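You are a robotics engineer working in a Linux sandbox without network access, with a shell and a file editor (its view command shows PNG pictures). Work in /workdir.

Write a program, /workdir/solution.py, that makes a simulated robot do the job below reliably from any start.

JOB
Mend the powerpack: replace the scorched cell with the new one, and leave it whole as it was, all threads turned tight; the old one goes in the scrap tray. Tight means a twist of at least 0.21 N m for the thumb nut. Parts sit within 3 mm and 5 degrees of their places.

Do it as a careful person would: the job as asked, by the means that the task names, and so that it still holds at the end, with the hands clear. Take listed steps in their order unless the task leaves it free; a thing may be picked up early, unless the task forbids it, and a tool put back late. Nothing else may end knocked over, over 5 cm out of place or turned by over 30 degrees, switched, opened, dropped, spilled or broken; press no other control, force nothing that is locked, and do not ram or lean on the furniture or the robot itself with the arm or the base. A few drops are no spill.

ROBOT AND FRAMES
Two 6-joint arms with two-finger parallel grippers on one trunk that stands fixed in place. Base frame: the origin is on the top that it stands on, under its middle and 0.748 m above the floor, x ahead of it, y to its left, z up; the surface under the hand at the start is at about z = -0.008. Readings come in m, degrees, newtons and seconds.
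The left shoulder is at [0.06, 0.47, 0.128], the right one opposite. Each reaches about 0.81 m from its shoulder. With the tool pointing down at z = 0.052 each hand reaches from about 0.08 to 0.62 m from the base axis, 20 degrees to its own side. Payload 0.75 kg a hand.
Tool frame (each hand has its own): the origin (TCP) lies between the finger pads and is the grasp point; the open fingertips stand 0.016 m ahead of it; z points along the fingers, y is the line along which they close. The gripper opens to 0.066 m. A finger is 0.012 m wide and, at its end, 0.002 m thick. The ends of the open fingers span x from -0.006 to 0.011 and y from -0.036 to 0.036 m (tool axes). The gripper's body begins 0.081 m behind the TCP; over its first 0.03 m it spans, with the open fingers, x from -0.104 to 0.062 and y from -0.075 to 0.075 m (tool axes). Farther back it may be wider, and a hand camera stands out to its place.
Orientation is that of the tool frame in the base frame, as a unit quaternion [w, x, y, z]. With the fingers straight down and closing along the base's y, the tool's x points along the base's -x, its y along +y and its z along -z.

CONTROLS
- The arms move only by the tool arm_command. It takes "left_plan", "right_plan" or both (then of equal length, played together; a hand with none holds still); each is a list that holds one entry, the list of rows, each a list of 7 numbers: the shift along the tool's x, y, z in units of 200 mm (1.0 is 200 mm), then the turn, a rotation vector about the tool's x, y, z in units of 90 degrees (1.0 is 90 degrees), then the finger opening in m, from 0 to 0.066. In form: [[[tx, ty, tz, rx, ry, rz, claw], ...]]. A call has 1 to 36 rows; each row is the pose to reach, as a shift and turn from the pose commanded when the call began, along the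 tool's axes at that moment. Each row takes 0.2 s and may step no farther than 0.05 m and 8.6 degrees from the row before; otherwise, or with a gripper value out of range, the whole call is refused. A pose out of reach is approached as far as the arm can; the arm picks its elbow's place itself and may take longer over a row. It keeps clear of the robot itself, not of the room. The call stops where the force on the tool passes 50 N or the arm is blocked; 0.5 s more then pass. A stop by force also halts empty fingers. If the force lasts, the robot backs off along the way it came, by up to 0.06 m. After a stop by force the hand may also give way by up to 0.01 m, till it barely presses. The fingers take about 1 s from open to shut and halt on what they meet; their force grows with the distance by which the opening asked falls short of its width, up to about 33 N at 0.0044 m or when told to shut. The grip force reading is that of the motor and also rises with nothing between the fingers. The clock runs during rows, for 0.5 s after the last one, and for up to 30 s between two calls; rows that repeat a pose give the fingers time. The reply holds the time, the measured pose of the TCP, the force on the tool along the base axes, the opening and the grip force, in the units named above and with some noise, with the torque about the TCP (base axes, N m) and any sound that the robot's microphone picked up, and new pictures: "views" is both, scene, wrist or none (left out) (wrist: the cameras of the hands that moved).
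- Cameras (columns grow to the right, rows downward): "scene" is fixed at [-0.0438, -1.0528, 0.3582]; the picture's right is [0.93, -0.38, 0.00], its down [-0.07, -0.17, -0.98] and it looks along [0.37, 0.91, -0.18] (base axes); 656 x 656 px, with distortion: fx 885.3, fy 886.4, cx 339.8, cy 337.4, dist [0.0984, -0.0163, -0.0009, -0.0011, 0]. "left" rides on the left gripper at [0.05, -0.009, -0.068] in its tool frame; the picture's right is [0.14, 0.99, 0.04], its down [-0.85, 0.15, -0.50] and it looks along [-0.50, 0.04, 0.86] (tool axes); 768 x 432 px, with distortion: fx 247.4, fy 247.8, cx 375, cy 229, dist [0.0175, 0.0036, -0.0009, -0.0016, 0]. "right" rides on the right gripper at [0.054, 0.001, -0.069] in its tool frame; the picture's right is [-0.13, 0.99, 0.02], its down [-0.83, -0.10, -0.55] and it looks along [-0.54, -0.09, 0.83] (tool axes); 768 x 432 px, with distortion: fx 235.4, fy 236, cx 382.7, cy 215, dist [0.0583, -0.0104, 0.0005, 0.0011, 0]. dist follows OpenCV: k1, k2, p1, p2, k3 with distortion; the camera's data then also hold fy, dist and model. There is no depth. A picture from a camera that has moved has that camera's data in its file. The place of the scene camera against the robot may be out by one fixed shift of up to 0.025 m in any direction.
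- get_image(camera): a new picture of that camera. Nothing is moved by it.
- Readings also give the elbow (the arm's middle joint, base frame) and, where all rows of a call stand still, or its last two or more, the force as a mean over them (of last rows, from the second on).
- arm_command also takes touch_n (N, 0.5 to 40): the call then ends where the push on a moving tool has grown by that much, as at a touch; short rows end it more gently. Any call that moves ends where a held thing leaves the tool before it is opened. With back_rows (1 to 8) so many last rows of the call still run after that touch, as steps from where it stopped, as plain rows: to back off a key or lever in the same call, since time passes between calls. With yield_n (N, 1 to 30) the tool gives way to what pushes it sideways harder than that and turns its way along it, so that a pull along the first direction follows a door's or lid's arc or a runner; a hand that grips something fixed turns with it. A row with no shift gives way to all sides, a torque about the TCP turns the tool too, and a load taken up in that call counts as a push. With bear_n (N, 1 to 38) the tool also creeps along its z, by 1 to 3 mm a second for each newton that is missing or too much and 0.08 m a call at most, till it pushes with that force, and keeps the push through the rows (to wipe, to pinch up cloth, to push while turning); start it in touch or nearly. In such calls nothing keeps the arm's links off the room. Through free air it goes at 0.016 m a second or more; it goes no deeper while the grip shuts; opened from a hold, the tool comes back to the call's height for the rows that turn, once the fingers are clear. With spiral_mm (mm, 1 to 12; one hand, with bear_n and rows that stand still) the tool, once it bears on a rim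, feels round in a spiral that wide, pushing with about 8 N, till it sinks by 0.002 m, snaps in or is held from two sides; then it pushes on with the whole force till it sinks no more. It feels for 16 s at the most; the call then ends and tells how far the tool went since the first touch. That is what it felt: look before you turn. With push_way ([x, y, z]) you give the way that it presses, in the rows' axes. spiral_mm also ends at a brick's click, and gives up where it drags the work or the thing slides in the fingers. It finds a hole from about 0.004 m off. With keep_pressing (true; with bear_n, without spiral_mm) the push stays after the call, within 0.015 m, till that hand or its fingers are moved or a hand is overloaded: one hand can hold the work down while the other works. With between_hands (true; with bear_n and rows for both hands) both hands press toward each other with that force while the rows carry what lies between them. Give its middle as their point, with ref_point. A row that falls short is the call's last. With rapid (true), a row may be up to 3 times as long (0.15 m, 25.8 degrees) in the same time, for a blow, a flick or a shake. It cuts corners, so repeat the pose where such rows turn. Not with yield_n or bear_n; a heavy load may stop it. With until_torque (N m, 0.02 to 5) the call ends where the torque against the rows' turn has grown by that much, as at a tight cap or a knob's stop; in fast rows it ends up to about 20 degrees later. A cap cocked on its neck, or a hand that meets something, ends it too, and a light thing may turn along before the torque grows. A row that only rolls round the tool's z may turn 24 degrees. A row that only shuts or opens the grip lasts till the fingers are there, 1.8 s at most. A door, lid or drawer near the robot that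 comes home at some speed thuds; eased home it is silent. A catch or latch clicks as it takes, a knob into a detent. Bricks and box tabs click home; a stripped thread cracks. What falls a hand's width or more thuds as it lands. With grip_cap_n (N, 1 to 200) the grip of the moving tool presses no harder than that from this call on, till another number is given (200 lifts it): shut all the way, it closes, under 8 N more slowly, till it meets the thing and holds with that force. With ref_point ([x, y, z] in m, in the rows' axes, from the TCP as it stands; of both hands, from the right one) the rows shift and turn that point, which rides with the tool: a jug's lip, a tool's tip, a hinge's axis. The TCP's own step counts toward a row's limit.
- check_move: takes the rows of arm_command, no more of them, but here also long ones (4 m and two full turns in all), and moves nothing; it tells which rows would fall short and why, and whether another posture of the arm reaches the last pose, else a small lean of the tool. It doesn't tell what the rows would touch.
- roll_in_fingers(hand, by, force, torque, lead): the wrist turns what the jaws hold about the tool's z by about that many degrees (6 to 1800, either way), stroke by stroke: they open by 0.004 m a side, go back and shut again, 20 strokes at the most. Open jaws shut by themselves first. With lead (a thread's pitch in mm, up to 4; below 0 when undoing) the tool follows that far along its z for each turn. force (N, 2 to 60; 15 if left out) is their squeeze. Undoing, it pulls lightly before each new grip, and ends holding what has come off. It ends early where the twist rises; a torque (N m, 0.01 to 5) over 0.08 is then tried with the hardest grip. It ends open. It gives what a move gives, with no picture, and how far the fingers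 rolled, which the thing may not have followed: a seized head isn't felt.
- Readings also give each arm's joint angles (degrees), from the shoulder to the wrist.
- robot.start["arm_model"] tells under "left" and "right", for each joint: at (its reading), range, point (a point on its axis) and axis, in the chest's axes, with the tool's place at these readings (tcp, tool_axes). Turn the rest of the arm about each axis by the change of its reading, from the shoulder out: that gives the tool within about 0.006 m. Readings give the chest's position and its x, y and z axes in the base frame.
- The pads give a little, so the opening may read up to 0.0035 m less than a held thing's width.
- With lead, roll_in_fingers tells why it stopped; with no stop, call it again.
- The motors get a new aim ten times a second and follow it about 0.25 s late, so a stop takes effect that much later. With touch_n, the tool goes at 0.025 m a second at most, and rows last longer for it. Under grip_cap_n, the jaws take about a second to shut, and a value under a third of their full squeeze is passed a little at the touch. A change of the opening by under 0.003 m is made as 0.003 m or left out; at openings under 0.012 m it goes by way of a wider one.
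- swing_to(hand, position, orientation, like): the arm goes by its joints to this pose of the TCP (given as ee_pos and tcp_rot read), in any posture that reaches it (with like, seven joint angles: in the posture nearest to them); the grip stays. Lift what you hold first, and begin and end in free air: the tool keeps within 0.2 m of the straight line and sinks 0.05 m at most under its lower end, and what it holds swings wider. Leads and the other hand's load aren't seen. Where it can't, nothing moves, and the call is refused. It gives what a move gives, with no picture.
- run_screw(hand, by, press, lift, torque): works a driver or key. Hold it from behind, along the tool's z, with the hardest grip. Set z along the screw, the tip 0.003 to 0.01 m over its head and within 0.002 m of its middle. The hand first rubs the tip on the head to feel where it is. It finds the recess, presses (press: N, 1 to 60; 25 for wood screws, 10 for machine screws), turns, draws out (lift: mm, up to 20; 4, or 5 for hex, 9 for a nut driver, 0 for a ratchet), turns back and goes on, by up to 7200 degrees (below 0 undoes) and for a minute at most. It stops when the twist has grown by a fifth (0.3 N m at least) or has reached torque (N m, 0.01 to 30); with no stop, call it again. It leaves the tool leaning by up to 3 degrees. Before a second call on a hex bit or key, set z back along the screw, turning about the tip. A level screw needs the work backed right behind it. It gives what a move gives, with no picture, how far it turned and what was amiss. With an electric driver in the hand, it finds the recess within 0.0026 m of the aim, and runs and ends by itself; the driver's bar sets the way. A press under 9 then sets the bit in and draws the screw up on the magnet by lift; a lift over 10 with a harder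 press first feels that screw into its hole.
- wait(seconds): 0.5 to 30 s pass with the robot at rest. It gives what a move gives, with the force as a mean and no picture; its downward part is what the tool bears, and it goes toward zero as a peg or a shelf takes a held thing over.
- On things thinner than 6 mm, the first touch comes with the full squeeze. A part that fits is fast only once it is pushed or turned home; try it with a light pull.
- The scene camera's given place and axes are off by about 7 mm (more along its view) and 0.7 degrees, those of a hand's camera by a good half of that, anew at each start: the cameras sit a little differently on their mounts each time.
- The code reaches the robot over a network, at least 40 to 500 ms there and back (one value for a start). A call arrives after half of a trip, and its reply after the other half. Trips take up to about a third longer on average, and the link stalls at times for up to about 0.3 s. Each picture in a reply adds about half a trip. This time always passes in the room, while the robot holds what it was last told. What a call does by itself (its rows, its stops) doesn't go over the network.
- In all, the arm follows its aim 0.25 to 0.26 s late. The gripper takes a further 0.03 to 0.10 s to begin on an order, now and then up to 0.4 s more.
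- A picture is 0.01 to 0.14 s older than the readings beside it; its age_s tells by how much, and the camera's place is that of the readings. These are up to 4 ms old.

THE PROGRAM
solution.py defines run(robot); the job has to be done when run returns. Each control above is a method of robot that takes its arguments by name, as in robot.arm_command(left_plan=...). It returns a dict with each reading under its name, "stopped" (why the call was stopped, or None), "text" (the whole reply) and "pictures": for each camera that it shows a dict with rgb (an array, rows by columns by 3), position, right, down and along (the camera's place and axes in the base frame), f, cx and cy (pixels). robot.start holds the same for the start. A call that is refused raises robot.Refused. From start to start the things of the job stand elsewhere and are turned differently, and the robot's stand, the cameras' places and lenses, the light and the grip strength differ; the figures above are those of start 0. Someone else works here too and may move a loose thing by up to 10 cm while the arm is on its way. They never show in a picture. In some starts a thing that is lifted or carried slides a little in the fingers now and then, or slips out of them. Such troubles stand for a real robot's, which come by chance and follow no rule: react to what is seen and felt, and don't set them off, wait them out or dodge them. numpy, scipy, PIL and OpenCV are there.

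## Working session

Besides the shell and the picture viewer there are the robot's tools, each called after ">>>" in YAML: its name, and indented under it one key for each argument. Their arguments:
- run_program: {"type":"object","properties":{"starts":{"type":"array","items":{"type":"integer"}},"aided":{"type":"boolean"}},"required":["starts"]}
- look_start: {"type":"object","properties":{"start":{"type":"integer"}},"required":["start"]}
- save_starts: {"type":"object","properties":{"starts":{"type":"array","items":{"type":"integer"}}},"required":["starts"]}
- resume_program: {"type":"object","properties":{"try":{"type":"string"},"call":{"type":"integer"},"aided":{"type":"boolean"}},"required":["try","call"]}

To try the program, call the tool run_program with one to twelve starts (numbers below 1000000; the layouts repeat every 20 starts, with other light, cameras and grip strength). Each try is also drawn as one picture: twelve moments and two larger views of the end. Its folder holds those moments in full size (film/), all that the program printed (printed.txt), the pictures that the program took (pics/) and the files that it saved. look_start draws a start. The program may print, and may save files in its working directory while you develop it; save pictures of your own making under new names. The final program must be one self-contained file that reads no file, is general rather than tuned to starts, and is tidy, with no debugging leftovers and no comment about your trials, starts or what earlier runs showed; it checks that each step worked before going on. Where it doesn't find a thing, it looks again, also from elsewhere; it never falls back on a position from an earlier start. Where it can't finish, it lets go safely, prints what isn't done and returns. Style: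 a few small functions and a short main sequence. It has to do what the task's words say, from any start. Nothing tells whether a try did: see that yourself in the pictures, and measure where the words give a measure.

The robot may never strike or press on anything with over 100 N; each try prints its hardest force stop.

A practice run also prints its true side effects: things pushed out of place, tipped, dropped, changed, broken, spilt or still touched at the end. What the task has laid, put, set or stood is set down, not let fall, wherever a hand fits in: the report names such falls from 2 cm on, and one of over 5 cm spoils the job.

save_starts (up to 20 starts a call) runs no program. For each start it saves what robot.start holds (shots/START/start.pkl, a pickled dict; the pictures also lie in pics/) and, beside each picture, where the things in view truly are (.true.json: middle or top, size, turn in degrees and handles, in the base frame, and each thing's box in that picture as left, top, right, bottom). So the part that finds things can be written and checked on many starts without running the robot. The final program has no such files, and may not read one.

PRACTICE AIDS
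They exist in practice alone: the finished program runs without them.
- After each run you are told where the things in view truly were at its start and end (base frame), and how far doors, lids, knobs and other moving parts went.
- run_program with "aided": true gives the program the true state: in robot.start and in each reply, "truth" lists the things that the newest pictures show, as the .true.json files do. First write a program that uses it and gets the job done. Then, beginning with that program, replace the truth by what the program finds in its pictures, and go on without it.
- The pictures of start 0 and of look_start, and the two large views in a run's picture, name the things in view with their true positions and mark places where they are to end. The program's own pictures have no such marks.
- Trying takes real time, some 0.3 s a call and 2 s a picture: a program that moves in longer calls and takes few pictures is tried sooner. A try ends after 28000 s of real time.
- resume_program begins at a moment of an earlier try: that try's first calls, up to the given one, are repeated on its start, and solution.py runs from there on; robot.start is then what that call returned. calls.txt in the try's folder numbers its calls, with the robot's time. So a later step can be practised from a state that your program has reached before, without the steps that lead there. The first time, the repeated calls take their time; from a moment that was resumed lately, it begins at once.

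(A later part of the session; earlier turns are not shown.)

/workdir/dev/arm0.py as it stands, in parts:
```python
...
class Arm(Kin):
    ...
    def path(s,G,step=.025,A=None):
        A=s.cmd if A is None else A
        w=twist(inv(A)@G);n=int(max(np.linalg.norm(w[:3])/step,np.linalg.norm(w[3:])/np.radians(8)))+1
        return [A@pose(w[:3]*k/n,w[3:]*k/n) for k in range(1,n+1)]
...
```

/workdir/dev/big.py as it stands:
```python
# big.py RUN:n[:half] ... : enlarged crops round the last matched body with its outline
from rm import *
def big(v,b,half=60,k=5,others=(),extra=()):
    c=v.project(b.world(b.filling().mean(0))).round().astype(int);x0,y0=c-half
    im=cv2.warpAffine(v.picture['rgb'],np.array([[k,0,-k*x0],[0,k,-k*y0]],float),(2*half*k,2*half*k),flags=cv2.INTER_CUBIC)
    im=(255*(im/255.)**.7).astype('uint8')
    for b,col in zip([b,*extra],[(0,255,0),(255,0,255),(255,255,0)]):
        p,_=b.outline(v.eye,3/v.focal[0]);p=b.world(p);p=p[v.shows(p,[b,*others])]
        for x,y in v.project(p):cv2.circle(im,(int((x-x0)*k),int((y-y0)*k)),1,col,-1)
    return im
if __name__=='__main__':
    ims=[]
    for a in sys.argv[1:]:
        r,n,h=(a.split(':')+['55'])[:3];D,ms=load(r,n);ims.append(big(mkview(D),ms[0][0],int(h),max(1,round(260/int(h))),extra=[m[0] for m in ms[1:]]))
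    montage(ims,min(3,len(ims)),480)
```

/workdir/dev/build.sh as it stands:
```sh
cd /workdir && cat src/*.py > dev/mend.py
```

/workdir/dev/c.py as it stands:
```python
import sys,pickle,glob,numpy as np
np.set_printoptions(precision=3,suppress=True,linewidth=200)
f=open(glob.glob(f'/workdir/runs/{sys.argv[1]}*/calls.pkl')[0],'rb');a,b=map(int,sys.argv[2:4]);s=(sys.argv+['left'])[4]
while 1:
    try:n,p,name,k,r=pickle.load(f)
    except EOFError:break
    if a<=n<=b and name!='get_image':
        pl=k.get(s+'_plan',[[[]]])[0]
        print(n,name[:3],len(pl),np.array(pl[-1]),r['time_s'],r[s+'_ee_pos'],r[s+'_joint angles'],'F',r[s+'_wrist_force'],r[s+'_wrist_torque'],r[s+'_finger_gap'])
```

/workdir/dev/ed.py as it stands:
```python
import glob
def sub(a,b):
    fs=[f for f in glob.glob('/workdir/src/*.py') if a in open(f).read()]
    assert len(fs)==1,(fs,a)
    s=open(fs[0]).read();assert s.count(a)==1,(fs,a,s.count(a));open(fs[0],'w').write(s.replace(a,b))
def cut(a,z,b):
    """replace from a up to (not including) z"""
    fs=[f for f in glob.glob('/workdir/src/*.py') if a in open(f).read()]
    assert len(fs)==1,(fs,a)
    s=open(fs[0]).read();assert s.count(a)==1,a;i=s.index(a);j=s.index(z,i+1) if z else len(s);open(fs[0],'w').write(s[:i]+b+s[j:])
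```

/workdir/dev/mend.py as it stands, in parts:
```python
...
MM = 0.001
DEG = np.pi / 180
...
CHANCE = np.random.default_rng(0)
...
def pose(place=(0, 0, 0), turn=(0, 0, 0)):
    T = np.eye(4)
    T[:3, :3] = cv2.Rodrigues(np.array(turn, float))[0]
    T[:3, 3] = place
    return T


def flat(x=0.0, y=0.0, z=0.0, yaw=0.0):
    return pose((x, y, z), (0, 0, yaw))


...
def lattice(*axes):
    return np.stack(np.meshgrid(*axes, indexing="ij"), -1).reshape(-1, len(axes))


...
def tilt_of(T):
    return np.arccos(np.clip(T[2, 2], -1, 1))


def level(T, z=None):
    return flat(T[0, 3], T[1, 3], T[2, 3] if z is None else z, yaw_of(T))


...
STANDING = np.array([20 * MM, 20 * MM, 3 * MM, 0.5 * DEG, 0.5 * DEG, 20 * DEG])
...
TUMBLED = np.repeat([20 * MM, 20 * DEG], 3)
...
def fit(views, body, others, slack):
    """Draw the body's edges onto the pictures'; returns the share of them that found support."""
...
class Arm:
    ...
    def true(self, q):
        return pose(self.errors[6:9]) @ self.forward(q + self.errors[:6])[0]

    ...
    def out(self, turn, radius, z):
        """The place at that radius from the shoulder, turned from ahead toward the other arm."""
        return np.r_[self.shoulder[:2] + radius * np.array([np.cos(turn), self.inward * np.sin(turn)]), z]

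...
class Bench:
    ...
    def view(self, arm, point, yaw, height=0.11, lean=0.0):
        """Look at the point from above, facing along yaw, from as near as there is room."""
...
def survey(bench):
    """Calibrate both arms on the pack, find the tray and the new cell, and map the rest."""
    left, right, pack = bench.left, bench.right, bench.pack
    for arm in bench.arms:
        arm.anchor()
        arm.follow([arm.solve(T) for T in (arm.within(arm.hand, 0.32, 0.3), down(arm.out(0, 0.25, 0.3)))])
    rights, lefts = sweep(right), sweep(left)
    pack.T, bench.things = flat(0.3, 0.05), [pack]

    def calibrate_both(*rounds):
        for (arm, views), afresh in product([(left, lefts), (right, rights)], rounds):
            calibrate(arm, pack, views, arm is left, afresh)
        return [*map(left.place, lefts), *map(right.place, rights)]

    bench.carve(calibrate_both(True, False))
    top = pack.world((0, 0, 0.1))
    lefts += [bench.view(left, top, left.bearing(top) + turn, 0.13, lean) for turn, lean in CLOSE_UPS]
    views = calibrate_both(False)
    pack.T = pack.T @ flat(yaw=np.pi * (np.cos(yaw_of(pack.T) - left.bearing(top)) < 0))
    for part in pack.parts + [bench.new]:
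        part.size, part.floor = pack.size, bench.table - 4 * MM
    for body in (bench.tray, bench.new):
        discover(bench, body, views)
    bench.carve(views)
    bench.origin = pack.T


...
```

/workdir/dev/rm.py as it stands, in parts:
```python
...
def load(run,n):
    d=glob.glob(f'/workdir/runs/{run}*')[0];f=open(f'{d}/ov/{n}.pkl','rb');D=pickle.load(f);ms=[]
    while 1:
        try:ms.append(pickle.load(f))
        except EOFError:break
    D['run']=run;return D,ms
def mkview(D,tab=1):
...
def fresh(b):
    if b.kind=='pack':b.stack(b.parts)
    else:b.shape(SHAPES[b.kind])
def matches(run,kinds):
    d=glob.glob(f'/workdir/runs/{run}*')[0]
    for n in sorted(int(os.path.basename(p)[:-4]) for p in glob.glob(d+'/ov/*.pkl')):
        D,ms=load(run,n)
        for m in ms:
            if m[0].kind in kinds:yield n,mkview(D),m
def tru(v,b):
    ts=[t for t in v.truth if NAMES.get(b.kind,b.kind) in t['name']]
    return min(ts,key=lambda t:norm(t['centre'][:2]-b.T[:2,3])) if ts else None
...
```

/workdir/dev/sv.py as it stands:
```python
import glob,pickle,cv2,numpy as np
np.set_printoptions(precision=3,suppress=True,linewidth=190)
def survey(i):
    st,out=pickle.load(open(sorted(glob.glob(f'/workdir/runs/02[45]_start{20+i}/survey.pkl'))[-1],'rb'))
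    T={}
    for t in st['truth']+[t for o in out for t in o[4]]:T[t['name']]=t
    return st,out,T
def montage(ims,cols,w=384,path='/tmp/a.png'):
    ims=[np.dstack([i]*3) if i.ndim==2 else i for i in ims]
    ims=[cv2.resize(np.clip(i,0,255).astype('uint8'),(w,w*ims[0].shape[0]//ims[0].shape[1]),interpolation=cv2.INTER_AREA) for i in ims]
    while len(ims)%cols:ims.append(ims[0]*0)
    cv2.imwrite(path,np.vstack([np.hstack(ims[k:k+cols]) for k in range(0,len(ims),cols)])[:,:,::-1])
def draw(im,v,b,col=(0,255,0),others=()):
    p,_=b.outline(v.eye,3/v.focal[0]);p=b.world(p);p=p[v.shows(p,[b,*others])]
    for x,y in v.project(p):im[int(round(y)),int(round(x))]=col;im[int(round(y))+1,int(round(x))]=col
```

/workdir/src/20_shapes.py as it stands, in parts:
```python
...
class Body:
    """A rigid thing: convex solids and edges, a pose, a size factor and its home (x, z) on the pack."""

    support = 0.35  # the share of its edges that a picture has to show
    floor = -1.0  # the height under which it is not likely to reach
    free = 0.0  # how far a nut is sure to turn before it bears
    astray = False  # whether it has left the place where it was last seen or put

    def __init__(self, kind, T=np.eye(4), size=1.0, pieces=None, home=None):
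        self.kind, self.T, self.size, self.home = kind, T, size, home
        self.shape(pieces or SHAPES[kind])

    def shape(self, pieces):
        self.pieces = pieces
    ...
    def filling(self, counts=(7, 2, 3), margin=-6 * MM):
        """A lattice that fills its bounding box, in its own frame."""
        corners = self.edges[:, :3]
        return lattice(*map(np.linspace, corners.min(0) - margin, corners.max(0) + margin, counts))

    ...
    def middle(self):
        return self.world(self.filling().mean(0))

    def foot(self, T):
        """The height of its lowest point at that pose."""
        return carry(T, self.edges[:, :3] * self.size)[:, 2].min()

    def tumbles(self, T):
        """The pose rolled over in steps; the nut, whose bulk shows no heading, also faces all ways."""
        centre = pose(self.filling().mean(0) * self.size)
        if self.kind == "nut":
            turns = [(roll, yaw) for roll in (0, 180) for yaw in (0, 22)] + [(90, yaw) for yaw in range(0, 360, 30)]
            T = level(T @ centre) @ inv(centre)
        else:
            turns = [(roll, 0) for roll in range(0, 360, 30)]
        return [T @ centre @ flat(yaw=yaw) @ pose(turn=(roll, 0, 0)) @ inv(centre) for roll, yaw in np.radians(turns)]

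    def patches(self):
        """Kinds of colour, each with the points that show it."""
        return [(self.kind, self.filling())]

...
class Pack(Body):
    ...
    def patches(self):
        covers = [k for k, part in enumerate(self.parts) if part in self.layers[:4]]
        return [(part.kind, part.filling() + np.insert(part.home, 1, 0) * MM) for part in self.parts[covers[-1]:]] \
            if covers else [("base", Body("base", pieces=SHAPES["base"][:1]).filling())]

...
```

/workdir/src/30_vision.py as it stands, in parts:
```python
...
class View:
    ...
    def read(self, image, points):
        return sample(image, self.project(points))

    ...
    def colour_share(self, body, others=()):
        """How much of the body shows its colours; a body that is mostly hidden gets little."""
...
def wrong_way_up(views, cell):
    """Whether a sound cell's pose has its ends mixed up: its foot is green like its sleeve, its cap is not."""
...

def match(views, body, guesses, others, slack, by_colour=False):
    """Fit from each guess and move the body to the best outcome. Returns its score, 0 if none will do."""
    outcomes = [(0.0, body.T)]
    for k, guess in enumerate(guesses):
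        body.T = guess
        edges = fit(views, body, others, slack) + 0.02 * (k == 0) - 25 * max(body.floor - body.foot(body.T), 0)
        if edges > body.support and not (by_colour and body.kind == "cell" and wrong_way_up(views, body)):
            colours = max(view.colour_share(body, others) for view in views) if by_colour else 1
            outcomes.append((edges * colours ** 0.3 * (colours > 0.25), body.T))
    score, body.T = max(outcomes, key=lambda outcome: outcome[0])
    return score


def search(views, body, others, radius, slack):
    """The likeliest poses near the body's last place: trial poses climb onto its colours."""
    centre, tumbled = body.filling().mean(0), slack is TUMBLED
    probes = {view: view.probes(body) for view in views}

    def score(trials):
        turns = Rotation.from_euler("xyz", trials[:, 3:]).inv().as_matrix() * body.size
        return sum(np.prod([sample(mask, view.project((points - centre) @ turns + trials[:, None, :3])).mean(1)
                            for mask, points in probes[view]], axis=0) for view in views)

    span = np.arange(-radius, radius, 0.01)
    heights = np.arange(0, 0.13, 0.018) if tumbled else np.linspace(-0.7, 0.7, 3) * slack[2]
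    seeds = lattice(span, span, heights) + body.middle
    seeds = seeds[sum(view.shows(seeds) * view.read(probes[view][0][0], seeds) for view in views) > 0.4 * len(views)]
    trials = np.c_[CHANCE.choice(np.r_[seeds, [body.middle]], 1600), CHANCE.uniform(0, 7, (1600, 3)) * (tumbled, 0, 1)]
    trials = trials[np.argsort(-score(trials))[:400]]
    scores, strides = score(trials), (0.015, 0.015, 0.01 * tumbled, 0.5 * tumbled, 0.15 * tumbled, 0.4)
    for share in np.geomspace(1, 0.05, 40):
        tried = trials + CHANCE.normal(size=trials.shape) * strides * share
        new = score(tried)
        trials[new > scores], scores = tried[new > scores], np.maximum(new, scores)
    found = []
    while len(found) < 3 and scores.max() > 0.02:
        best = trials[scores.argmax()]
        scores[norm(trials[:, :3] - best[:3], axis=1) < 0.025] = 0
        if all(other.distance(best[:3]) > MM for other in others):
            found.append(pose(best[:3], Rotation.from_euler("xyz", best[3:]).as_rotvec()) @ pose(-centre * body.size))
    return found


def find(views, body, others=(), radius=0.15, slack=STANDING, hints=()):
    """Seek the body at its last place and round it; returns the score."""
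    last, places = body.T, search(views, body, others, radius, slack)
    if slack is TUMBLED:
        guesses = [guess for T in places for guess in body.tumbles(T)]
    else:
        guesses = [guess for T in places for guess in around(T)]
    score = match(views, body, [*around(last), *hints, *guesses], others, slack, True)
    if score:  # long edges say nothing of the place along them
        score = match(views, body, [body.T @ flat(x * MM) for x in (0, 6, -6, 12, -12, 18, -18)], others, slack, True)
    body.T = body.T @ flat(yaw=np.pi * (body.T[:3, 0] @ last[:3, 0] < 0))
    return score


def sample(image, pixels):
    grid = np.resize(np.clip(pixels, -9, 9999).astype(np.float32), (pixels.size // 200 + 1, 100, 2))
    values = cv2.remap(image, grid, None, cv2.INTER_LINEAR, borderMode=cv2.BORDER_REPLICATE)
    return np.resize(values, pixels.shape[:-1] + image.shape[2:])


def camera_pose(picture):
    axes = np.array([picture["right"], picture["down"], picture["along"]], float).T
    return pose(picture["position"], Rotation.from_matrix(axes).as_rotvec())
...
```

View /tmp/a.png

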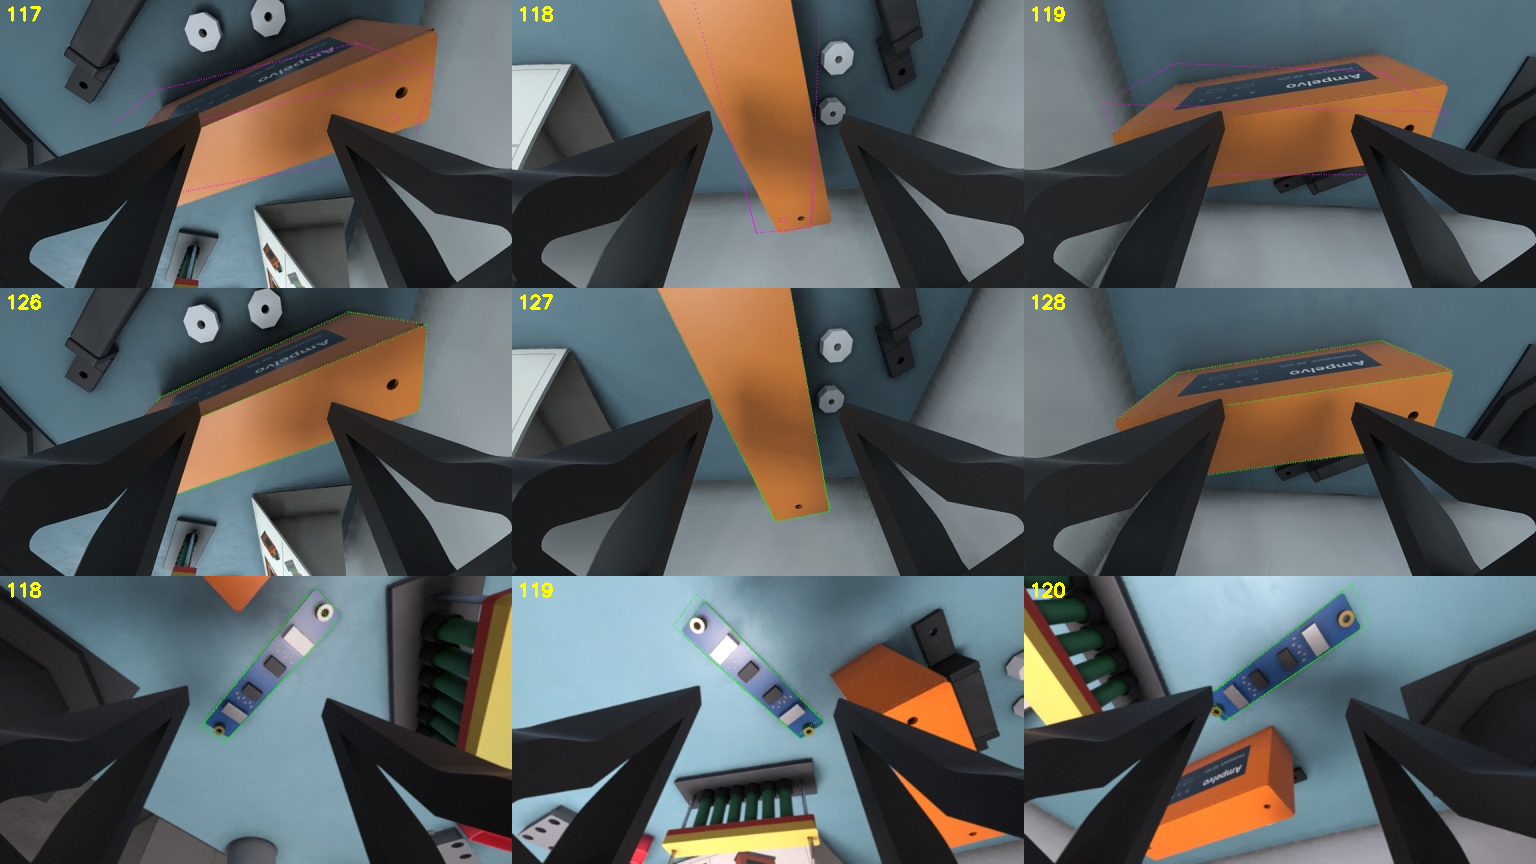

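```bash
cd /workdir/dev; python c.py 056_start79 513 518 | cut -c1-220; cat t_tumble.py; cat dry.py; cat dry.sh; grep -l '> seek' ../runs/*/log.txt | xargs grep -c '> seek'
```

```text
513 arm 31 [ 0.055  0.02   0.428 -0.077  0.248 -1.413  0.   ] 1586.3 [0.2041, 0.2445, 0.0583] [31.7, 2.4, 0.0, 132.2, 39.2, 67.0, 127.0] F [0.4, -0.5, 4.2] [0.06, 0.19, -0.14] 0.0378
515 arm 4 [-0.021 -0.019  0.039 -0.016 -0.019 -0.014  0.   ] 1588.8 [0.2004, 0.2465, 0.0489] [31.6, 4.6, 0.0, 132.5, 39.4, 67.0, 126.2] F [0.3, -1.6, 4.1] [0.04, -0.09, 0.02] 0.0378
516 arm 24 [-0.068 -0.075  0.139 -0.042 -0.058 -0.052  0.   ] 1594.9 [0.1885, 0.2543, 0.0171] [31.5, 12.5, 0.0, 132.6, 39.4, 67.2, 126.3] F [-0.6, 0.7, -0.9] [0.01, -0.11, 0.08] 0.0
517 swi 1 [] 1595.9 [0.1884, 0.2545, 0.0169] [31.5, 12.6, 0.0, 132.6, 39.4, 67.2, 126.2] F [-0.6, 0.2, 4.6] [-0.04, 0.14, -0.01] 0.0
518 arm 3 [ 0.018  0.005 -0.018  0.005  0.007  0.008  0.055] 1598.4 [0.1823, 0.2509, 0.0248] [32.2, 11.7, 0.0, 132.6, 40.2, 69.1, 126.3] F [-11.3, 2.1, 22.1] [-0.03, -0.09, 0.14] 0.0513
from rm import *
from big import big
import time
n,p,B=state('043',9);ims=[]
for kind in('old cell','cell'):
  for ns in((74,75,76),(78,79,80),(73,75,76)):
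    vs=[mkview(load('043',k)[0]) for k in ns]
    b=Body(kind,load('043',73)[1][0][0].T,B.pack.size);oth=[t for t in B.things if t.kind!='cell']
    t=time.time();s=find(vs,b,oth,0.35,TUMBLED);print(kind,ns,f'{s:.2f}',err(vs[0],b),round(tilt_of(b.T)/DEG),b.T[:3,2],f'{time.time()-t:.1f}s')
    ims.append(big(vs[0],b,30,6))
montage(ims,3,360)
"""kinematic dry run: dry.py layouts seeds [drop rate] [move rate]"""
from rm import *
import time,traceback
M=mend
class W:pass
class Refused(Exception):pass
class Rob:Refused=Refused
def play(a,aims,claws=None,**k):
    if claws:a.claw=min(claws[-1],OPEN)
    last=a.forward(a.aim)[0]
    for q in aims:
        T=a.forward(q)[0];g=twist(inv(last)@T);last=T
        if norm(g[:3])>0.05 or norm(g[3:])>8.6*DEG:W.notes.append(f'ROW {W.step} {g/np.repeat([MM,DEG],3)}')
        a.q=np.clip(a.q,q-a.lead(a.q,1),q-a.lead(a.q,-1));a.aim=q;W.rows+=1
        P=carry(a.hand,HAND[HAND[:,2]<-0.01])
        skip=[t for t in W.B.things if t.astray]+[a.load,W.target]
        r=min(W.B.room(P,*skip).min(),P[:,2].min()-W.B.table+.01)
        if r<W.least[0]:W.least=(r,W.step,a.side,(a.hand[:3,3]*1e3).round())
        if a.load and W.swinging and W.rng.random()<W.drop/25:drop(a);raise Stopped('dropped')
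def free(b,T,m=0):
    P=carry(T,b.filling((12,4,4),0)*b.size);return W.B.room(P,b).min()>m and -0.1<T[0,3]<.68 and abs(T[1,3])<.58
def drop(a):
    b=a.load;T0=a.hand@a.grip;W.held=False;r=W.rng
    for k in range(200):
        roll={'nut':r.choice([0,0,90,180]),'cell':90,'old cell':90,'hood':0,'handle':r.choice([0,0,90,-90])}.get(b.kind,r.choice([0,0,0,0,90,-90]))*DEG
        yaw=yaw_of(T0)+r.normal()*(.4 if b.pinch.symmetry==1 else 9)
        T=flat(*(T0[:2,3]+r.normal(size=2)*(.02+k*.001)),0,yaw)@pose(turn=(roll,0,0));T=flat(z=W.B.table-b.foot(T))@T
        if free(b,T):break
    W.true[b]=T;W.drops.append((b.kind,round(roll/DEG),(T[:2,3]*1e3).round()))
def exact(a,q):a.q=q;a.aim=a.poised()
def settle(a,goal,*x,**k):exact(a,a.hover(goal,a.hand[2,3]-goal[2,3]))
Arm.play=play;Arm.settle=settle;Arm.dip=lambda a,goal,*x,**k:exact(a,a.solve(goal));Arm.rests=lambda a:True
Arm.holds=lambda a:a.claw==0 and W.held;Arm.wiggle=lambda a:0
def haul(a,T):g=inv(a.hand)@W.B.pack.T;a.slide(T);exact(a,a.solve(T));W.true[W.B.pack]=a.hand@g
Arm.haul=haul
def look(a):
    if a.load:a.load.T=a.hand@a.grip
    W.looks+=1;return a.camera(a.q)
Arm.look=look
def set_claw(a,o):a.claw=min(o,OPEN);W.held=o==0;a.gap=a.claw or a.span
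Arm.set_claw=set_claw
def seen(views,p):
    n=0
    for C in views:
        x,y,z=carry(inv(C),p);n+=z>0 and abs(x/z)<1.4 and abs(y/z)<.8
    return n>=min(2,len(views))
def find_(views,b,others=(),radius=.15,slack=STANDING,hints=()):
    if len(views)==1 and b is not W.B.pack and W.rng.random()<W.move:
        for _ in range(50):
            T=flat(*unit(W.rng.normal(size=2))*W.rng.uniform(.05,.1))@W.true[b]
            if free(b,T,.005):W.true[b]=T;W.drops.append((b.kind,'moved',(T[:2,3]*1e3).round()));break
    T=W.true[b]
    if slack is not TUMBLED and tilt_of(T)>.1 or not seen(views,carry(T,b.filling().mean(0))):return 0
    b.T=T@flat(yaw=np.pi*(T[:3,0]@b.T[:3,0]<0));return 1
M.find=find_;M.match=lambda *a,**k:1
M.unscrew=lambda a,n,s:exact(a,a.solve(at_seat(W.B,n,-1)@hold_on(n))) or setattr(n,'T',at_seat(W.B,n,-1))
M.stroke=lambda *a:0;M.tighten=lambda a,n:M.let_go(a)
def enter(a,pack,entry,bores):a.follow([a.hover(entry@inv(a.grip),.012)])
M.enter=enter
def scorched(B):
    M.locate(B,B.left,B.pack);B.view(B.left,B.pack.world((0,0,.06)),yaw_of(B.pack.T)+np.pi/2);return B.pack.cells[W.rng.integers(6)]
M.find_scorched=scorched
lg=M.let_go
def let_go(a):
    b=a.load
    if b and W.held:
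        T=a.hand@a.grip;W.true[b]=level(T,W.B.table) if tilt_of(T)<60*DEG else T
    lg(a)
M.let_go=let_go
sw=Bench.swing
def swing(B,a,g):
    W.swinging=1
    try:sw(B,a,g)
    finally:W.swinging=0
Bench.swing=swing
gr=M.grasp
def grasp(B,a,part,*x):W.target=part;gr(B,a,part,*x)
M.grasp=grasp
class Abort(Exception):pass
def say(s):
    if 'dropped' not in s and 'has moved' not in s:
        W.notes.append(s)
        if len(W.notes)>2:raise Abort
M.print=say
att=M.attempt
def attempt(B,step,*p):
    W.step=title(step,*p);return step is M.survey or att(B,step,*p)
M.attempt=attempt
def go(i,seed,drop=0,move=0):
    M.Bench=Bench;B=pickle.load(open(f'states/{i}.pkl','rb'));W.B=B;W.rng=np.random.default_rng(seed*100+i);W.drop,W.move=drop,move
    for b in B.things+B.pack.parts+B.fixtures:fresh(b)
    for a in B.arms:a.robot=Rob;a.span=0
    W.true={b:b.T for b in B.things};W.notes=[];W.drops=[];W.least=(1,);W.rows=W.looks=W.swinging=0;W.target=None;W.held=False
    M.Bench=lambda r:B;t=time.time()
    try:M.run(None)
    except Abort:pass
    except Exception:traceback.print_exc()
    print(i,seed,'FAIL' if W.notes else 'ok',f'{time.time()-t:.0f}s rows {W.rows} looks {W.looks} least {W.least[0]*1e3:.0f}',*W.least[1:],W.notes[:1],len(W.drops),W.drops[-1:] if W.notes else '',flush=True)
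    return B
if __name__=='__main__':
    A=sys.argv
    for seed in eval(A[2]):
        for i in eval(A[1]):
            if os.path.exists(f'states/{i}.pkl'):go(i,seed,*map(float,A[3:]))
export OMP_NUM_THREADS=1 OPENBLAS_NUM_THREADS=1; cd /workdir/dev; sh build.sh; (python dry.py "range(0,20,2)" "$@" > /tmp/d1 2>&1 & python dry.py "range(1,20,2)" "$@" >/tmp/d2 2>&1; wait); cat /tmp/d1 /tmp/d2 | sort -n | tr -s ' '
../runs/044_start52/log.txt:1
../runs/048_start52/log.txt:12
../runs/055_start66/log.txt:1
../runs/055_start77/log.txt:1
../runs/056_start69/log.txt:1
../runs/056_start70/log.txt:3
../runs/056_start73/log.txt:1
../runs/056_start74/log.txt:1
../runs/056_start79/log.txt:2
```

```bash
cd /workdir/dev; grep -H 'mytilt' ../runs/04[3-9]*/log.txt ../runs/05*/log.txt | sed 's/..\/runs\///; s/\/log.txt//; s/ d \[[^]]*\]//' | tr -s ' ' | awk '{k=$1$2; if(k!=p)print; p=k}'
```

```text
044_start52:[231 p62] match pack 0.66 c0.76 err[1. 4.6 1.8] tilt0 mytilt0
048_start52:[584 p128] match nut 0.63 c0.91 err[-5.1 7.3 5.6] tilt90 mytilt89
048_start52:[604 p134] match nut 0.80 c0.90 err[-4.4 7.3 5.6] tilt90 mytilt89
048_start52:[627 p140] match nut 0.65 c0.93 err[-5.1 7.6 6.2] tilt90 mytilt89
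048_start52:[650 p146] match nut 0.63 c0.94 err[-4.6 7.3 5.9] tilt90 mytilt89
048_start52:[675 p153] match nut 0.63 c0.94 err[-4.2 6.7 6.4] tilt90 mytilt89
048_start52:[698 p159] match nut 0.62 c0.94 err[-4.8 7.3 5.9] tilt90 mytilt89
048_start52:[723 p165] match nut 0.65 c0.93 err[-4.6 7. 6.2] tilt90 mytilt89
048_start52:[748 p171] match nut 0.63 c0.95 err[-4.4 7.4 5.5] tilt90 mytilt89
048_start52:[776 p178] match nut 0.65 c0.94 err[-5.1 7.8 6.2] tilt90 mytilt89
048_start52:[801 p184] match nut 0.66 c0.93 err[-5. 7.6 6. ] tilt90 mytilt89
048_start52:[824 p190] match nut 0.64 c0.94 err[-4.5 6.9 5.7] tilt90 mytilt89
048_start52:[849 p196] match nut 0.63 c0.94 err[-4.6 7.3 5.8] tilt90 mytilt89
055_start66:[368 p97] match board 0.71 c0.71 err[ 1.1 2.1 -7.8] tilt0 mytilt178
055_start66:[375 p100] match board 0.63 c0.66 err[1. 1.5 2.1] tilt0 mytilt0
055_start77:[277 p75] match cell 0.69 c0.67 err[-4.6 -0.7 0.6] tilt0 mytilt1
056_start69:[209 p54] match board 0.73 c0.81 err[ 0.1 -7.3 -1.5] tilt0 mytilt1
056_start70:[426 p106] match board 0.74 c0.85 err[-2.7 -2. 0.4] tilt0 mytilt0
056_start70:[474 p119] match hood 0.00 c0.62 err[-5.2 -3.1 1.3] tilt0 mytilt0
056_start70:[481 p122] match hood 0.00 c0.62 err[-5.2 -3.1 1.3] tilt0 mytilt0
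056_start70:[488 p125] match hood 0.83 c0.86 err[-2.4 -1.7 0.6] tilt0 mytilt180
056_start70:[495 p128] match hood 0.90 c0.68 err[-2.2 -1.5 1.3] tilt0 mytilt180
056_start70:[518 p134] match hood 0.34 c0.65 err[ 4.5 -2.3 1.7] tilt89 mytilt82
056_start70:[525 p137] match hood 0.74 c0.55 err[-3.3 -1.4 1.7] tilt89 mytilt91
056_start73:[428 p102] match board 0.68 c0.82 err[ 2.5 -0.7 0.7] tilt0 mytilt0
056_start74:[422 p107] match handle 0.68 c0.76 err[ 5.7 13.6 0.9] tilt0 mytilt0
056_start79:[214 p54] match board 0.63 c0.69 err[-7.7 -4.5 -0.1] tilt0 mytilt0
056_start79:[500 p120] match board 0.38 c0.76 err[-16.3 -6.2 -11.3] tilt0 mytilt179
```

```bash
cd /workdir/dev; cat > t_seek.py <<'E'
"""re-run the recorded seeks from perturbed last poses: t_seek.py runs reps"""
from rm import *
import re,time
rng=np.random.default_rng(1)
def cases(pats):
    for pat in pats:
        for d in sorted(glob.glob(f'/workdir/runs/{pat}*')):
            if not os.path.exists(d+'/log.txt'):continue
            for n in sorted({int(x) for x in re.findall(r'p(\d+)\].*mytilt',open(d+'/log.txt').read())}):
                r=os.path.basename(d)
                if r[:3]=='048' and n>134:continue
                yield r,n
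def judge(v,b,others):
    t=tru(v,b)
    if t is None:return None
    offs=[o.middle[:2]-tru(v,o)['centre'][:2] for o in others if tru(v,o) is not None and o.kind!='tray']
    e=(b.middle[:2]-t['centre'][:2]-np.median(offs,0))*1e3
    return e,tilt_of(b.T)/DEG,t['tilt']
if __name__=='__main__':
  for r,n in cases(sys.argv[1].split(',')):
    vs=[mkview(load(r,k)[0]) for k in(n-2,n-1,n)];b,T0,g,o,a,k,s=load(r,n)[1][0];fresh(b)
    for x in o:fresh(x)
    if b.kind in('pack','tray'):continue
    table=[x for x in o if x.kind=='pack'][0].T[2,3];b.floor=table-4*MM;out=[];t=time.time()
    vs[-1].truth=sum((v.truth for v in vs),[])
    for rep in range(int(sys.argv[2])):
        b.T=level(flat(*rng.normal(size=2)*.03*(rep>0))@T0@flat(yaw=rng.normal()*.3*(rep>0)),table)
        s=(find_tumbled(vs,b,o,.15,table,[]) if 'find_tumbled' in dir(mend) else find(vs,b,o,.15,TUMBLED));j=judge(vs[-1],b,o)
        out.append('absent%.2f'%s if j is None else f'{s:.2f}' if s and norm(j[0])<7 and abs(j[1]-j[2])<12 else f'BAD({s:.2f} {norm(j[0]):.0f}mm {j[1]:.0f}/{j[2]})')
    print(r,n,b.kind,j and j[2],*out,f'{(time.time()-t)/len(out):.1f}s',flush=True)
E
export OMP_NUM_THREADS=1; (python t_seek.py 048,055,056_start6,056_start73 4 > /tmp/s1 & python t_seek.py 056_start70,056_start74,056_start79 4 > /tmp/s2; wait); cat /tmp/s1 /tmp/s2
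```

```text
048_start52 128 nut 90 BAD(0.64 8mm 89/90) BAD(0.64 8mm 89/90) BAD(0.64 8mm 89/90) BAD(0.64 8mm 89/90) 2.1s
048_start52 134 nut 90 BAD(0.78 7mm 89/90) BAD(0.78 7mm 89/90) BAD(0.78 7mm 89/90) BAD(0.78 7mm 89/90) 1.9s
055_start66 97 board 0 BAD(0.57 2mm 178/0) 0.73 BAD(0.57 2mm 178/0) BAD(0.48 2mm 177/0) 2.3s
055_start66 100 board 0 0.65 0.65 0.65 0.65 2.5s
055_start77 75 cell 0 0.68 BAD(0.00 34mm 0/0) 0.69 0.69 1.5s
056_start69 54 board 0 0.73 BAD(0.52 1mm 178/0) 0.73 BAD(0.52 1mm 178/0) 2.4s
056_start73 102 board 0 0.68 0.68 0.68 0.68 2.7s
056_start70 106 board 0 0.74 BAD(0.45 1mm 180/0) 0.72 0.74 2.7s
056_start70 119 hood 0 BAD(0.37 10mm 112/0) BAD(0.39 6mm 126/0) BAD(0.38 13mm 126/0) BAD(0.38 28mm 126/0) 2.5s
056_start70 122 hood 0 BAD(0.00 4mm 0/0) 0.89 BAD(0.00 70mm 0/0) BAD(0.51 41mm 0/0) 2.3s
056_start70 125 hood 0 BAD(0.85 1mm 180/0) BAD(0.85 1mm 180/0) BAD(0.49 18mm 86/0) BAD(0.85 1mm 180/0) 2.5s
056_start70 128 hood 0 0.91 BAD(0.41 13mm 112/0) BAD(0.90 0mm 180/0) BAD(0.39 12mm 126/0) 2.7s
056_start70 134 hood 89 0.81 0.81 0.79 0.81 2.4s
056_start70 137 hood 89 0.75 BAD(0.00 57mm 0/89) 0.75 0.75 2.4s
056_start74 107 handle 0 0.70 0.70 0.70 0.68 2.4s
056_start79 54 board 0 0.65 BAD(0.50 2mm 179/0) 0.65 0.65 3.3s
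056_start79 120 board 0 0.64 BAD(0.39 30mm 179/0) 0.64 BAD(0.47 2mm 179/0) 3.1s
```

```bash
cd /workdir/dev; python - <<'E'
from ed import *
cut('    def tumbles(self, T):','    def patches(self):\n        """Kinds','''    def tumbles(self, T):
        """The pose rolled over in steps, and lying squarely on the table; the nut also faces all ways."""
        centre = pose(self.filling().mean(0) * self.size)
        turns = np.radians(lattice((0, 90, 180, 270), range(0, 180, 22) if self.kind == "nut" else [0]))
        lying = [level(T @ centre) @ flat(yaw=yaw) @ pose(turn=(roll, 0, 0)) @ inv(centre) for roll, yaw in turns]
        rolled = [T @ centre @ pose(turn=(roll * DEG, 0, 0)) @ inv(centre) for roll in range(0, 360, 30)]
        return rolled + [flat(z=self.floor - self.foot(guess)) @ guess for guess in lying]

''')
sub('    floor = -1.0  # the height under which it is not likely to reach\n','    floor = -1.0  # the height of the table under it\n')
sub('pack.size, bench.table - 4 * MM','pack.size, bench.table')
cut('def match(views','def search(','''def match(views, body, guesses, others, slack, by_colour=False, strict=True):
    """Fit from each guess and move the body to the best outcome. Returns its score, 0 if none will do."""
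    outcomes = [(0.0, body.T)]
    for k, guess in enumerate(guesses):
        body.T = guess
        edges = fit(views, body, others, slack) + 0.02 * (k == 0)
        if edges > body.support * strict and not (by_colour and body.kind == "cell" and wrong_way_up(views, body)):
            colours = max(view.colour_share(body, others) for view in views) if by_colour else 1
            outcomes.append((edges * colours ** 0.3 * (colours > 0.25) * body.likelihood(), body.T))
    score, body.T = max(outcomes, key=lambda outcome: outcome[0])
    return score


''')
sub('''    def tumbles(self, T):''','''    def likelihood(self):
        """Things do not sink into the table, and only a nut is as likely to be overturned as not."""
        sunk = max(self.floor - 4 * MM - self.foot(self.T), 0)
        return np.exp(-sunk / 0.03 - 0.1 * tilt_of(self.T) * (self.kind != "nut"))

    def tumbles(self, T):''')
cut('def find(views','def sample(','''def find(views, body, others=(), radius=0.15, slack=STANDING, hints=()):
    """Seek the body at its last place and round it, then round the best outcome; returns the score."""
    last, vary = body.T, body.tumbles if slack is TUMBLED else around
    guesses = [guess for T in [last, *hints, *search(views, body, others, radius, slack)] for guess in vary(T)]
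    for strict in [False] * (2 if slack is TUMBLED else 1) + [True]:
        score = match(views, body, guesses, others, slack, True, strict)
        nudges = [flat(x * MM) for x in (6, -6, 12, -12, 18, -18)]  # long edges say nothing of the place along them
        nudges += [pose(*np.split(step, 2)) for step in CHANCE.normal(size=(12, 6)) * slack / 4]
        guesses = vary(body.T) + [body.T @ nudge for nudge in nudges]
    body.T = body.T @ flat(yaw=np.pi * (body.T[:3, 0] @ last[:3, 0] < 0)) if score else last
    return score


def find_tumbled(views, body, others, radius, hints):
    """Seek a part that may stand as it did or lie in any other way."""
    standing = copy(body)
    standing.T = level(body.T, body.floor)
    find(views, standing, others, radius)
    return find(views, body, others, radius, TUMBLED, [standing.T, *hints])


''')
E
sh build.sh; sed -i 's/b.floor=table-4\*MM/b.floor=table/; s/find_tumbled(vs,b,o,.15,table,\[\])/find_tumbled(vs,b,o,.15,[])/; s/norm(j\[0\])<7/norm(j[0])<9/' t_seek.py
cat > seeks.sh <<'E'
export OMP_NUM_THREADS=1; (python t_seek.py 048,055,056_start6,056_start73,056_start74 $1 > /tmp/s1 2>&1 & python t_seek.py 056_start70,056_start79 $1 > /tmp/s2 2>&1; wait); cat /tmp/s1 /tmp/s2
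E
sh seeks.sh 4
```

```text
048_start52 128 nut 90 0.65 0.65 0.65 0.65 13.8s
048_start52 134 nut 90 0.79 0.79 0.78 0.78 13.2s
055_start66 97 board 0 0.73 0.73 0.72 0.73 9.4s
055_start66 100 board 0 0.65 0.65 0.65 0.65 9.7s
055_start77 75 cell 0 0.68 0.67 0.69 0.67 5.6s
056_start69 54 board 0 0.73 0.73 0.73 0.73 10.1s
056_start73 102 board 0 0.67 0.68 0.68 0.68 10.9s
056_start74 107 handle 0 0.70 0.70 0.70 0.70 8.5s
056_start70 106 board 0 0.74 0.74 0.74 0.74 12.5s
056_start70 119 hood 0 0.88 0.88 0.88 0.88 11.1s
056_start70 122 hood 0 0.89 0.89 0.89 0.89 10.1s
056_start70 125 hood 0 0.84 0.84 0.84 0.84 9.2s
056_start70 128 hood 0 0.91 0.91 0.91 0.91 9.7s
056_start70 134 hood 89 0.70 0.70 0.70 0.70 7.8s
056_start70 137 hood 89 0.64 0.64 0.64 0.64 9.6s
056_start79 54 board 0 0.65 0.65 0.65 0.65 10.7s
056_start79 120 board 0 0.64 0.64 0.64 0.64 10.7s
```

```bash
cd /workdir/dev; cat > t_fp.py <<'E'
from t_seek import *
from big import big
ims=[]
for r,n in cases(sys.argv[1].split(',')):
    if r.endswith('70') and n in(119,128,134,137):continue
    vs=[mkview(load(r,k)[0]) for k in(n-2,n-1,n)];b,T0,g,o,a,k,s=load(r,n)[1][-1];o=[*o,b]
    for x in o:fresh(x)
    table=[x for x in o if x.kind=='pack'][0].T[2,3];out=[];b.floor=table;find_tumbled(vs,b,o[:-1],.15,[])
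    for kind in('nut','cell','old cell','handle','board','pad','bar'):
        x=Body(kind,flat(*b.middle[:2],table),b.size);x.floor=table;s=find_tumbled(vs,x,o,.35,[])
        if s:
            out.append(f'{kind} {s:.2f} {(x.middle*1e3).round()} t{tilt_of(x.T)/DEG:.0f}')
            v=max(vs,key=lambda v:v.colour_share(x,o));ims.append(big(v,x,50,4))
    print(r,n,out,flush=True)
pickle.dump(ims,open(sys.argv[2],'wb'))
E
export OMP_NUM_THREADS=1; (timeout 560 python t_fp.py 055,056_start6,056_start73,056_start74 /tmp/i1 > /tmp/s1 2>&1 & timeout 560 python t_fp.py 056_start70,056_start79 /tmp/i2 > /tmp/s2 2>&1; wait); cat /tmp/s1 /tmp/s2; python -c "
from rm import *
montage(sum((pickle.load(open(f,'rb')) for f in('/tmp/i1','/tmp/i2')),[]),6,240)"
```

```text
055_start66 97 ['nut 0.31 [215. 236.  23.] t84', 'cell 0.29 [164. 133.  31.] t176', 'old cell 0.41 [294. 357.  21.] t111', 'handle 0.33 [188. 238.  13.] t2', 'board 0.73 [198. 234.   6.] t0', 'pad 0.23 [114. 132.  84.] t154']
055_start66 100 ['cell 0.34 [150. 150.  48.] t8', 'old cell 0.47 [295. 377.  42.] t31', 'handle 0.46 [202. 118.  15.] t3', 'board 0.72 [198. 233.   6.] t0', 'pad 0.40 [181. 110.  88.] t46']
055_start77 75 ['old cell 0.34 [ 191. -113.   63.] t52', 'handle 0.32 [  61. -377.    7.] t114', 'board 0.08 [   8. -375.   -9.] t154', 'bar 0.38 [ 200. -126.   76.] t121']
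056_start69 54 ['handle 0.61 [420. 430.  17.] t1', 'board 0.78 [334. 363.   6.] t1']
056_start73 102 ['board 0.72 [241. 234.  -0.] t0', 'bar 0.44 [308. 388.  20.] t65']
056_start74 107 ['old cell 0.42 [417. 219.  23.] t132', 'handle 0.58 [424. 431.  14.] t0', 'bar 0.33 [399. 252.  67.] t67']
056_start70 106 ['board 0.77 [259. 258.   5.] t0']
056_start70 122 ['nut 0.34 [477. 489.  10.] t103', 'handle 0.58 [358. 519.  17.] t0', 'bar 0.65 [449. 401.   8.] t17']
056_start70 125 ['nut 0.40 [482. 489.  10.] t75', 'old cell 0.32 [404. 148.  49.] t23', 'handle 0.59 [358. 519.  16.] t0', 'bar 0.20 [405. 143.  73.] t70']
056_start79 54 ['handle 0.35 [384. 151.  12.] t90', 'board 0.72 [273. 267.   6.] t0', 'pad 0.45 [427. 198.  80.] t47']
056_start79 120 ['old cell 0.35 [347. 366. 102.] t84', 'board 0.70 [275. 266.   6.] t1', 'pad 0.31 [471. 152.  51.] t74']
```

View /tmp/a.png

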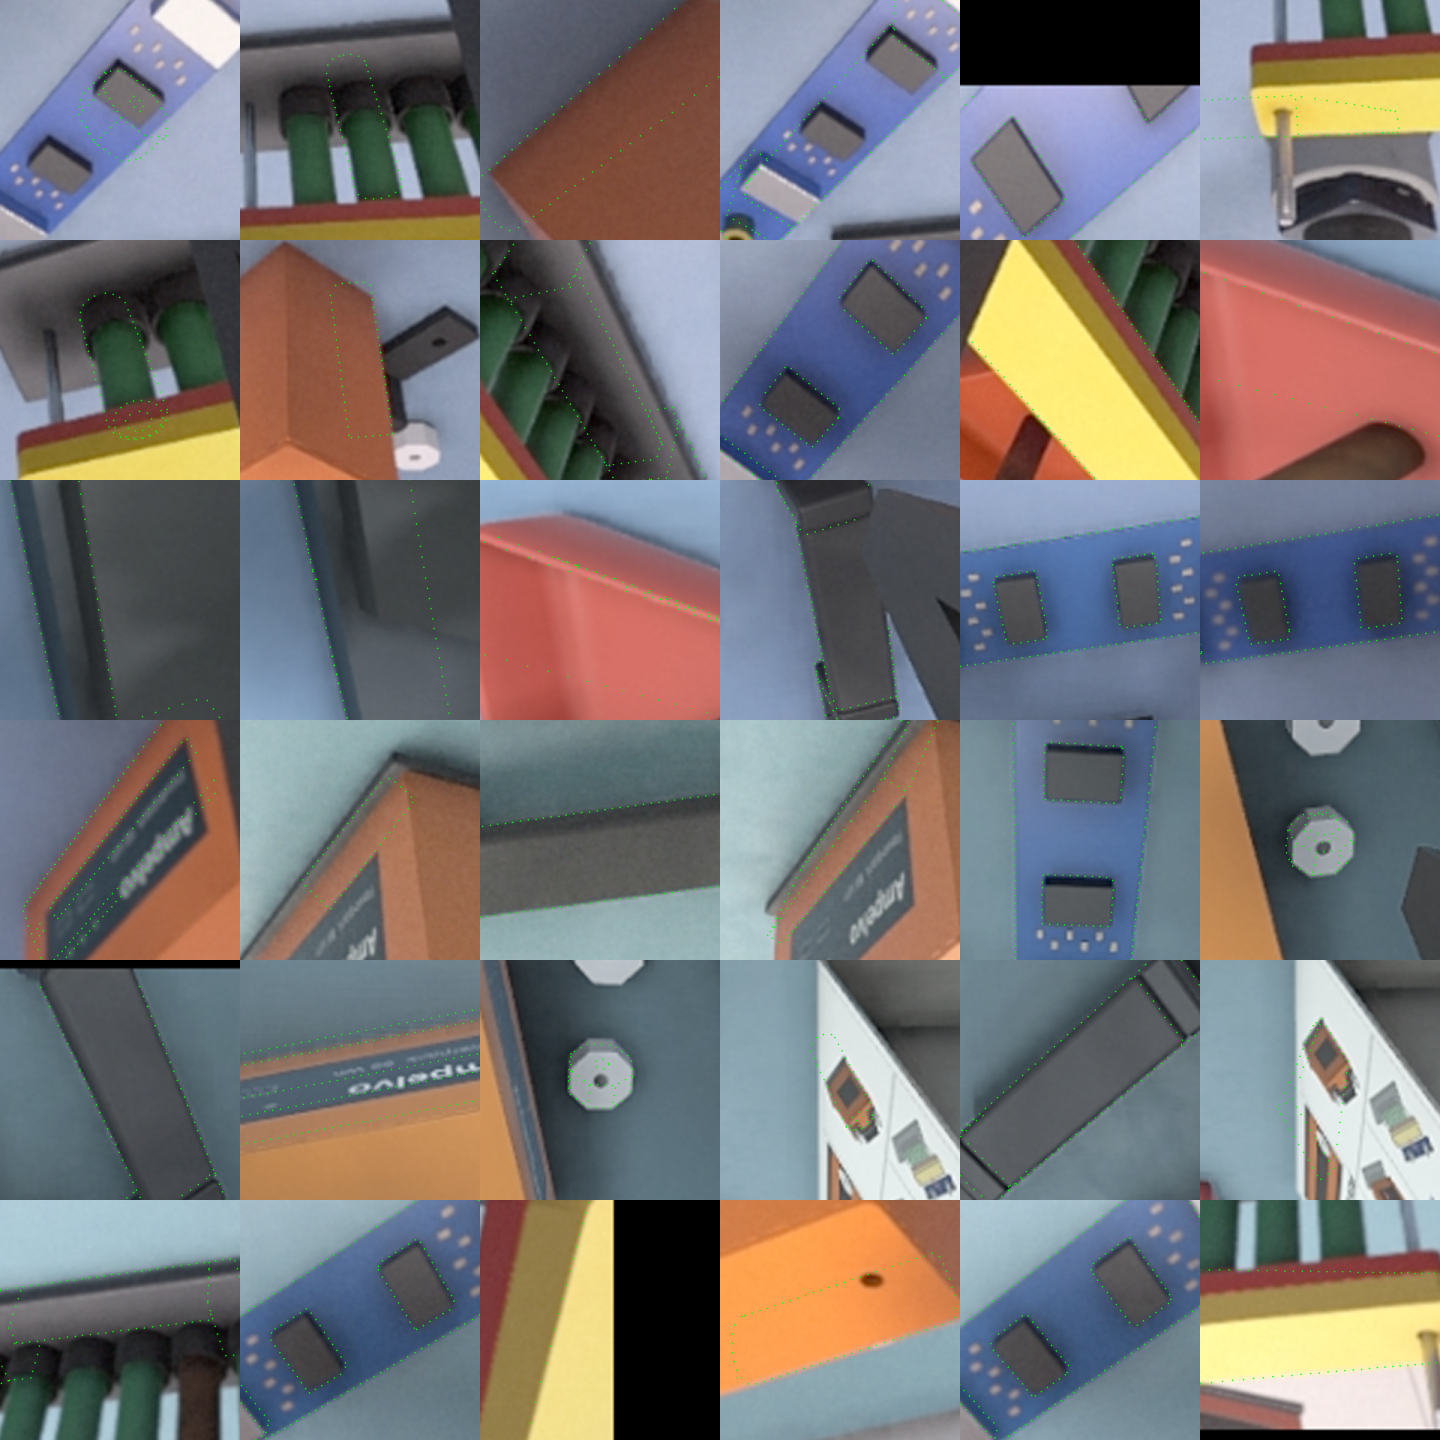

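```bash
cd /workdir/dev; python - <<'E'
from rm import *
import json
for i in(0,1,2,3,4,5):
    for f in glob.glob(f'/workdir/shots/{i}/pics/*scene.true.json'):
        print([(t['name'],t['size'],t.get('foot_top_z')) for t in json.load(open(f)) if 'scrap' in t['name'] or 'base' in t['name']] )
ims=[]
from big import big
for r in('056_start73','056_start79','056_start61','056_start74'):
    for n,v,m in list(matches(r,['tray']))[-1:]:
        fresh(m[0]);ims.append(big(v,m[0],130,2))
montage(ims,4,400)
E
```

```text
Traceback (most recent call last):
  File "<stdin>", line 5, in <module>
TypeError: string indices must be integers, not 'str'
```

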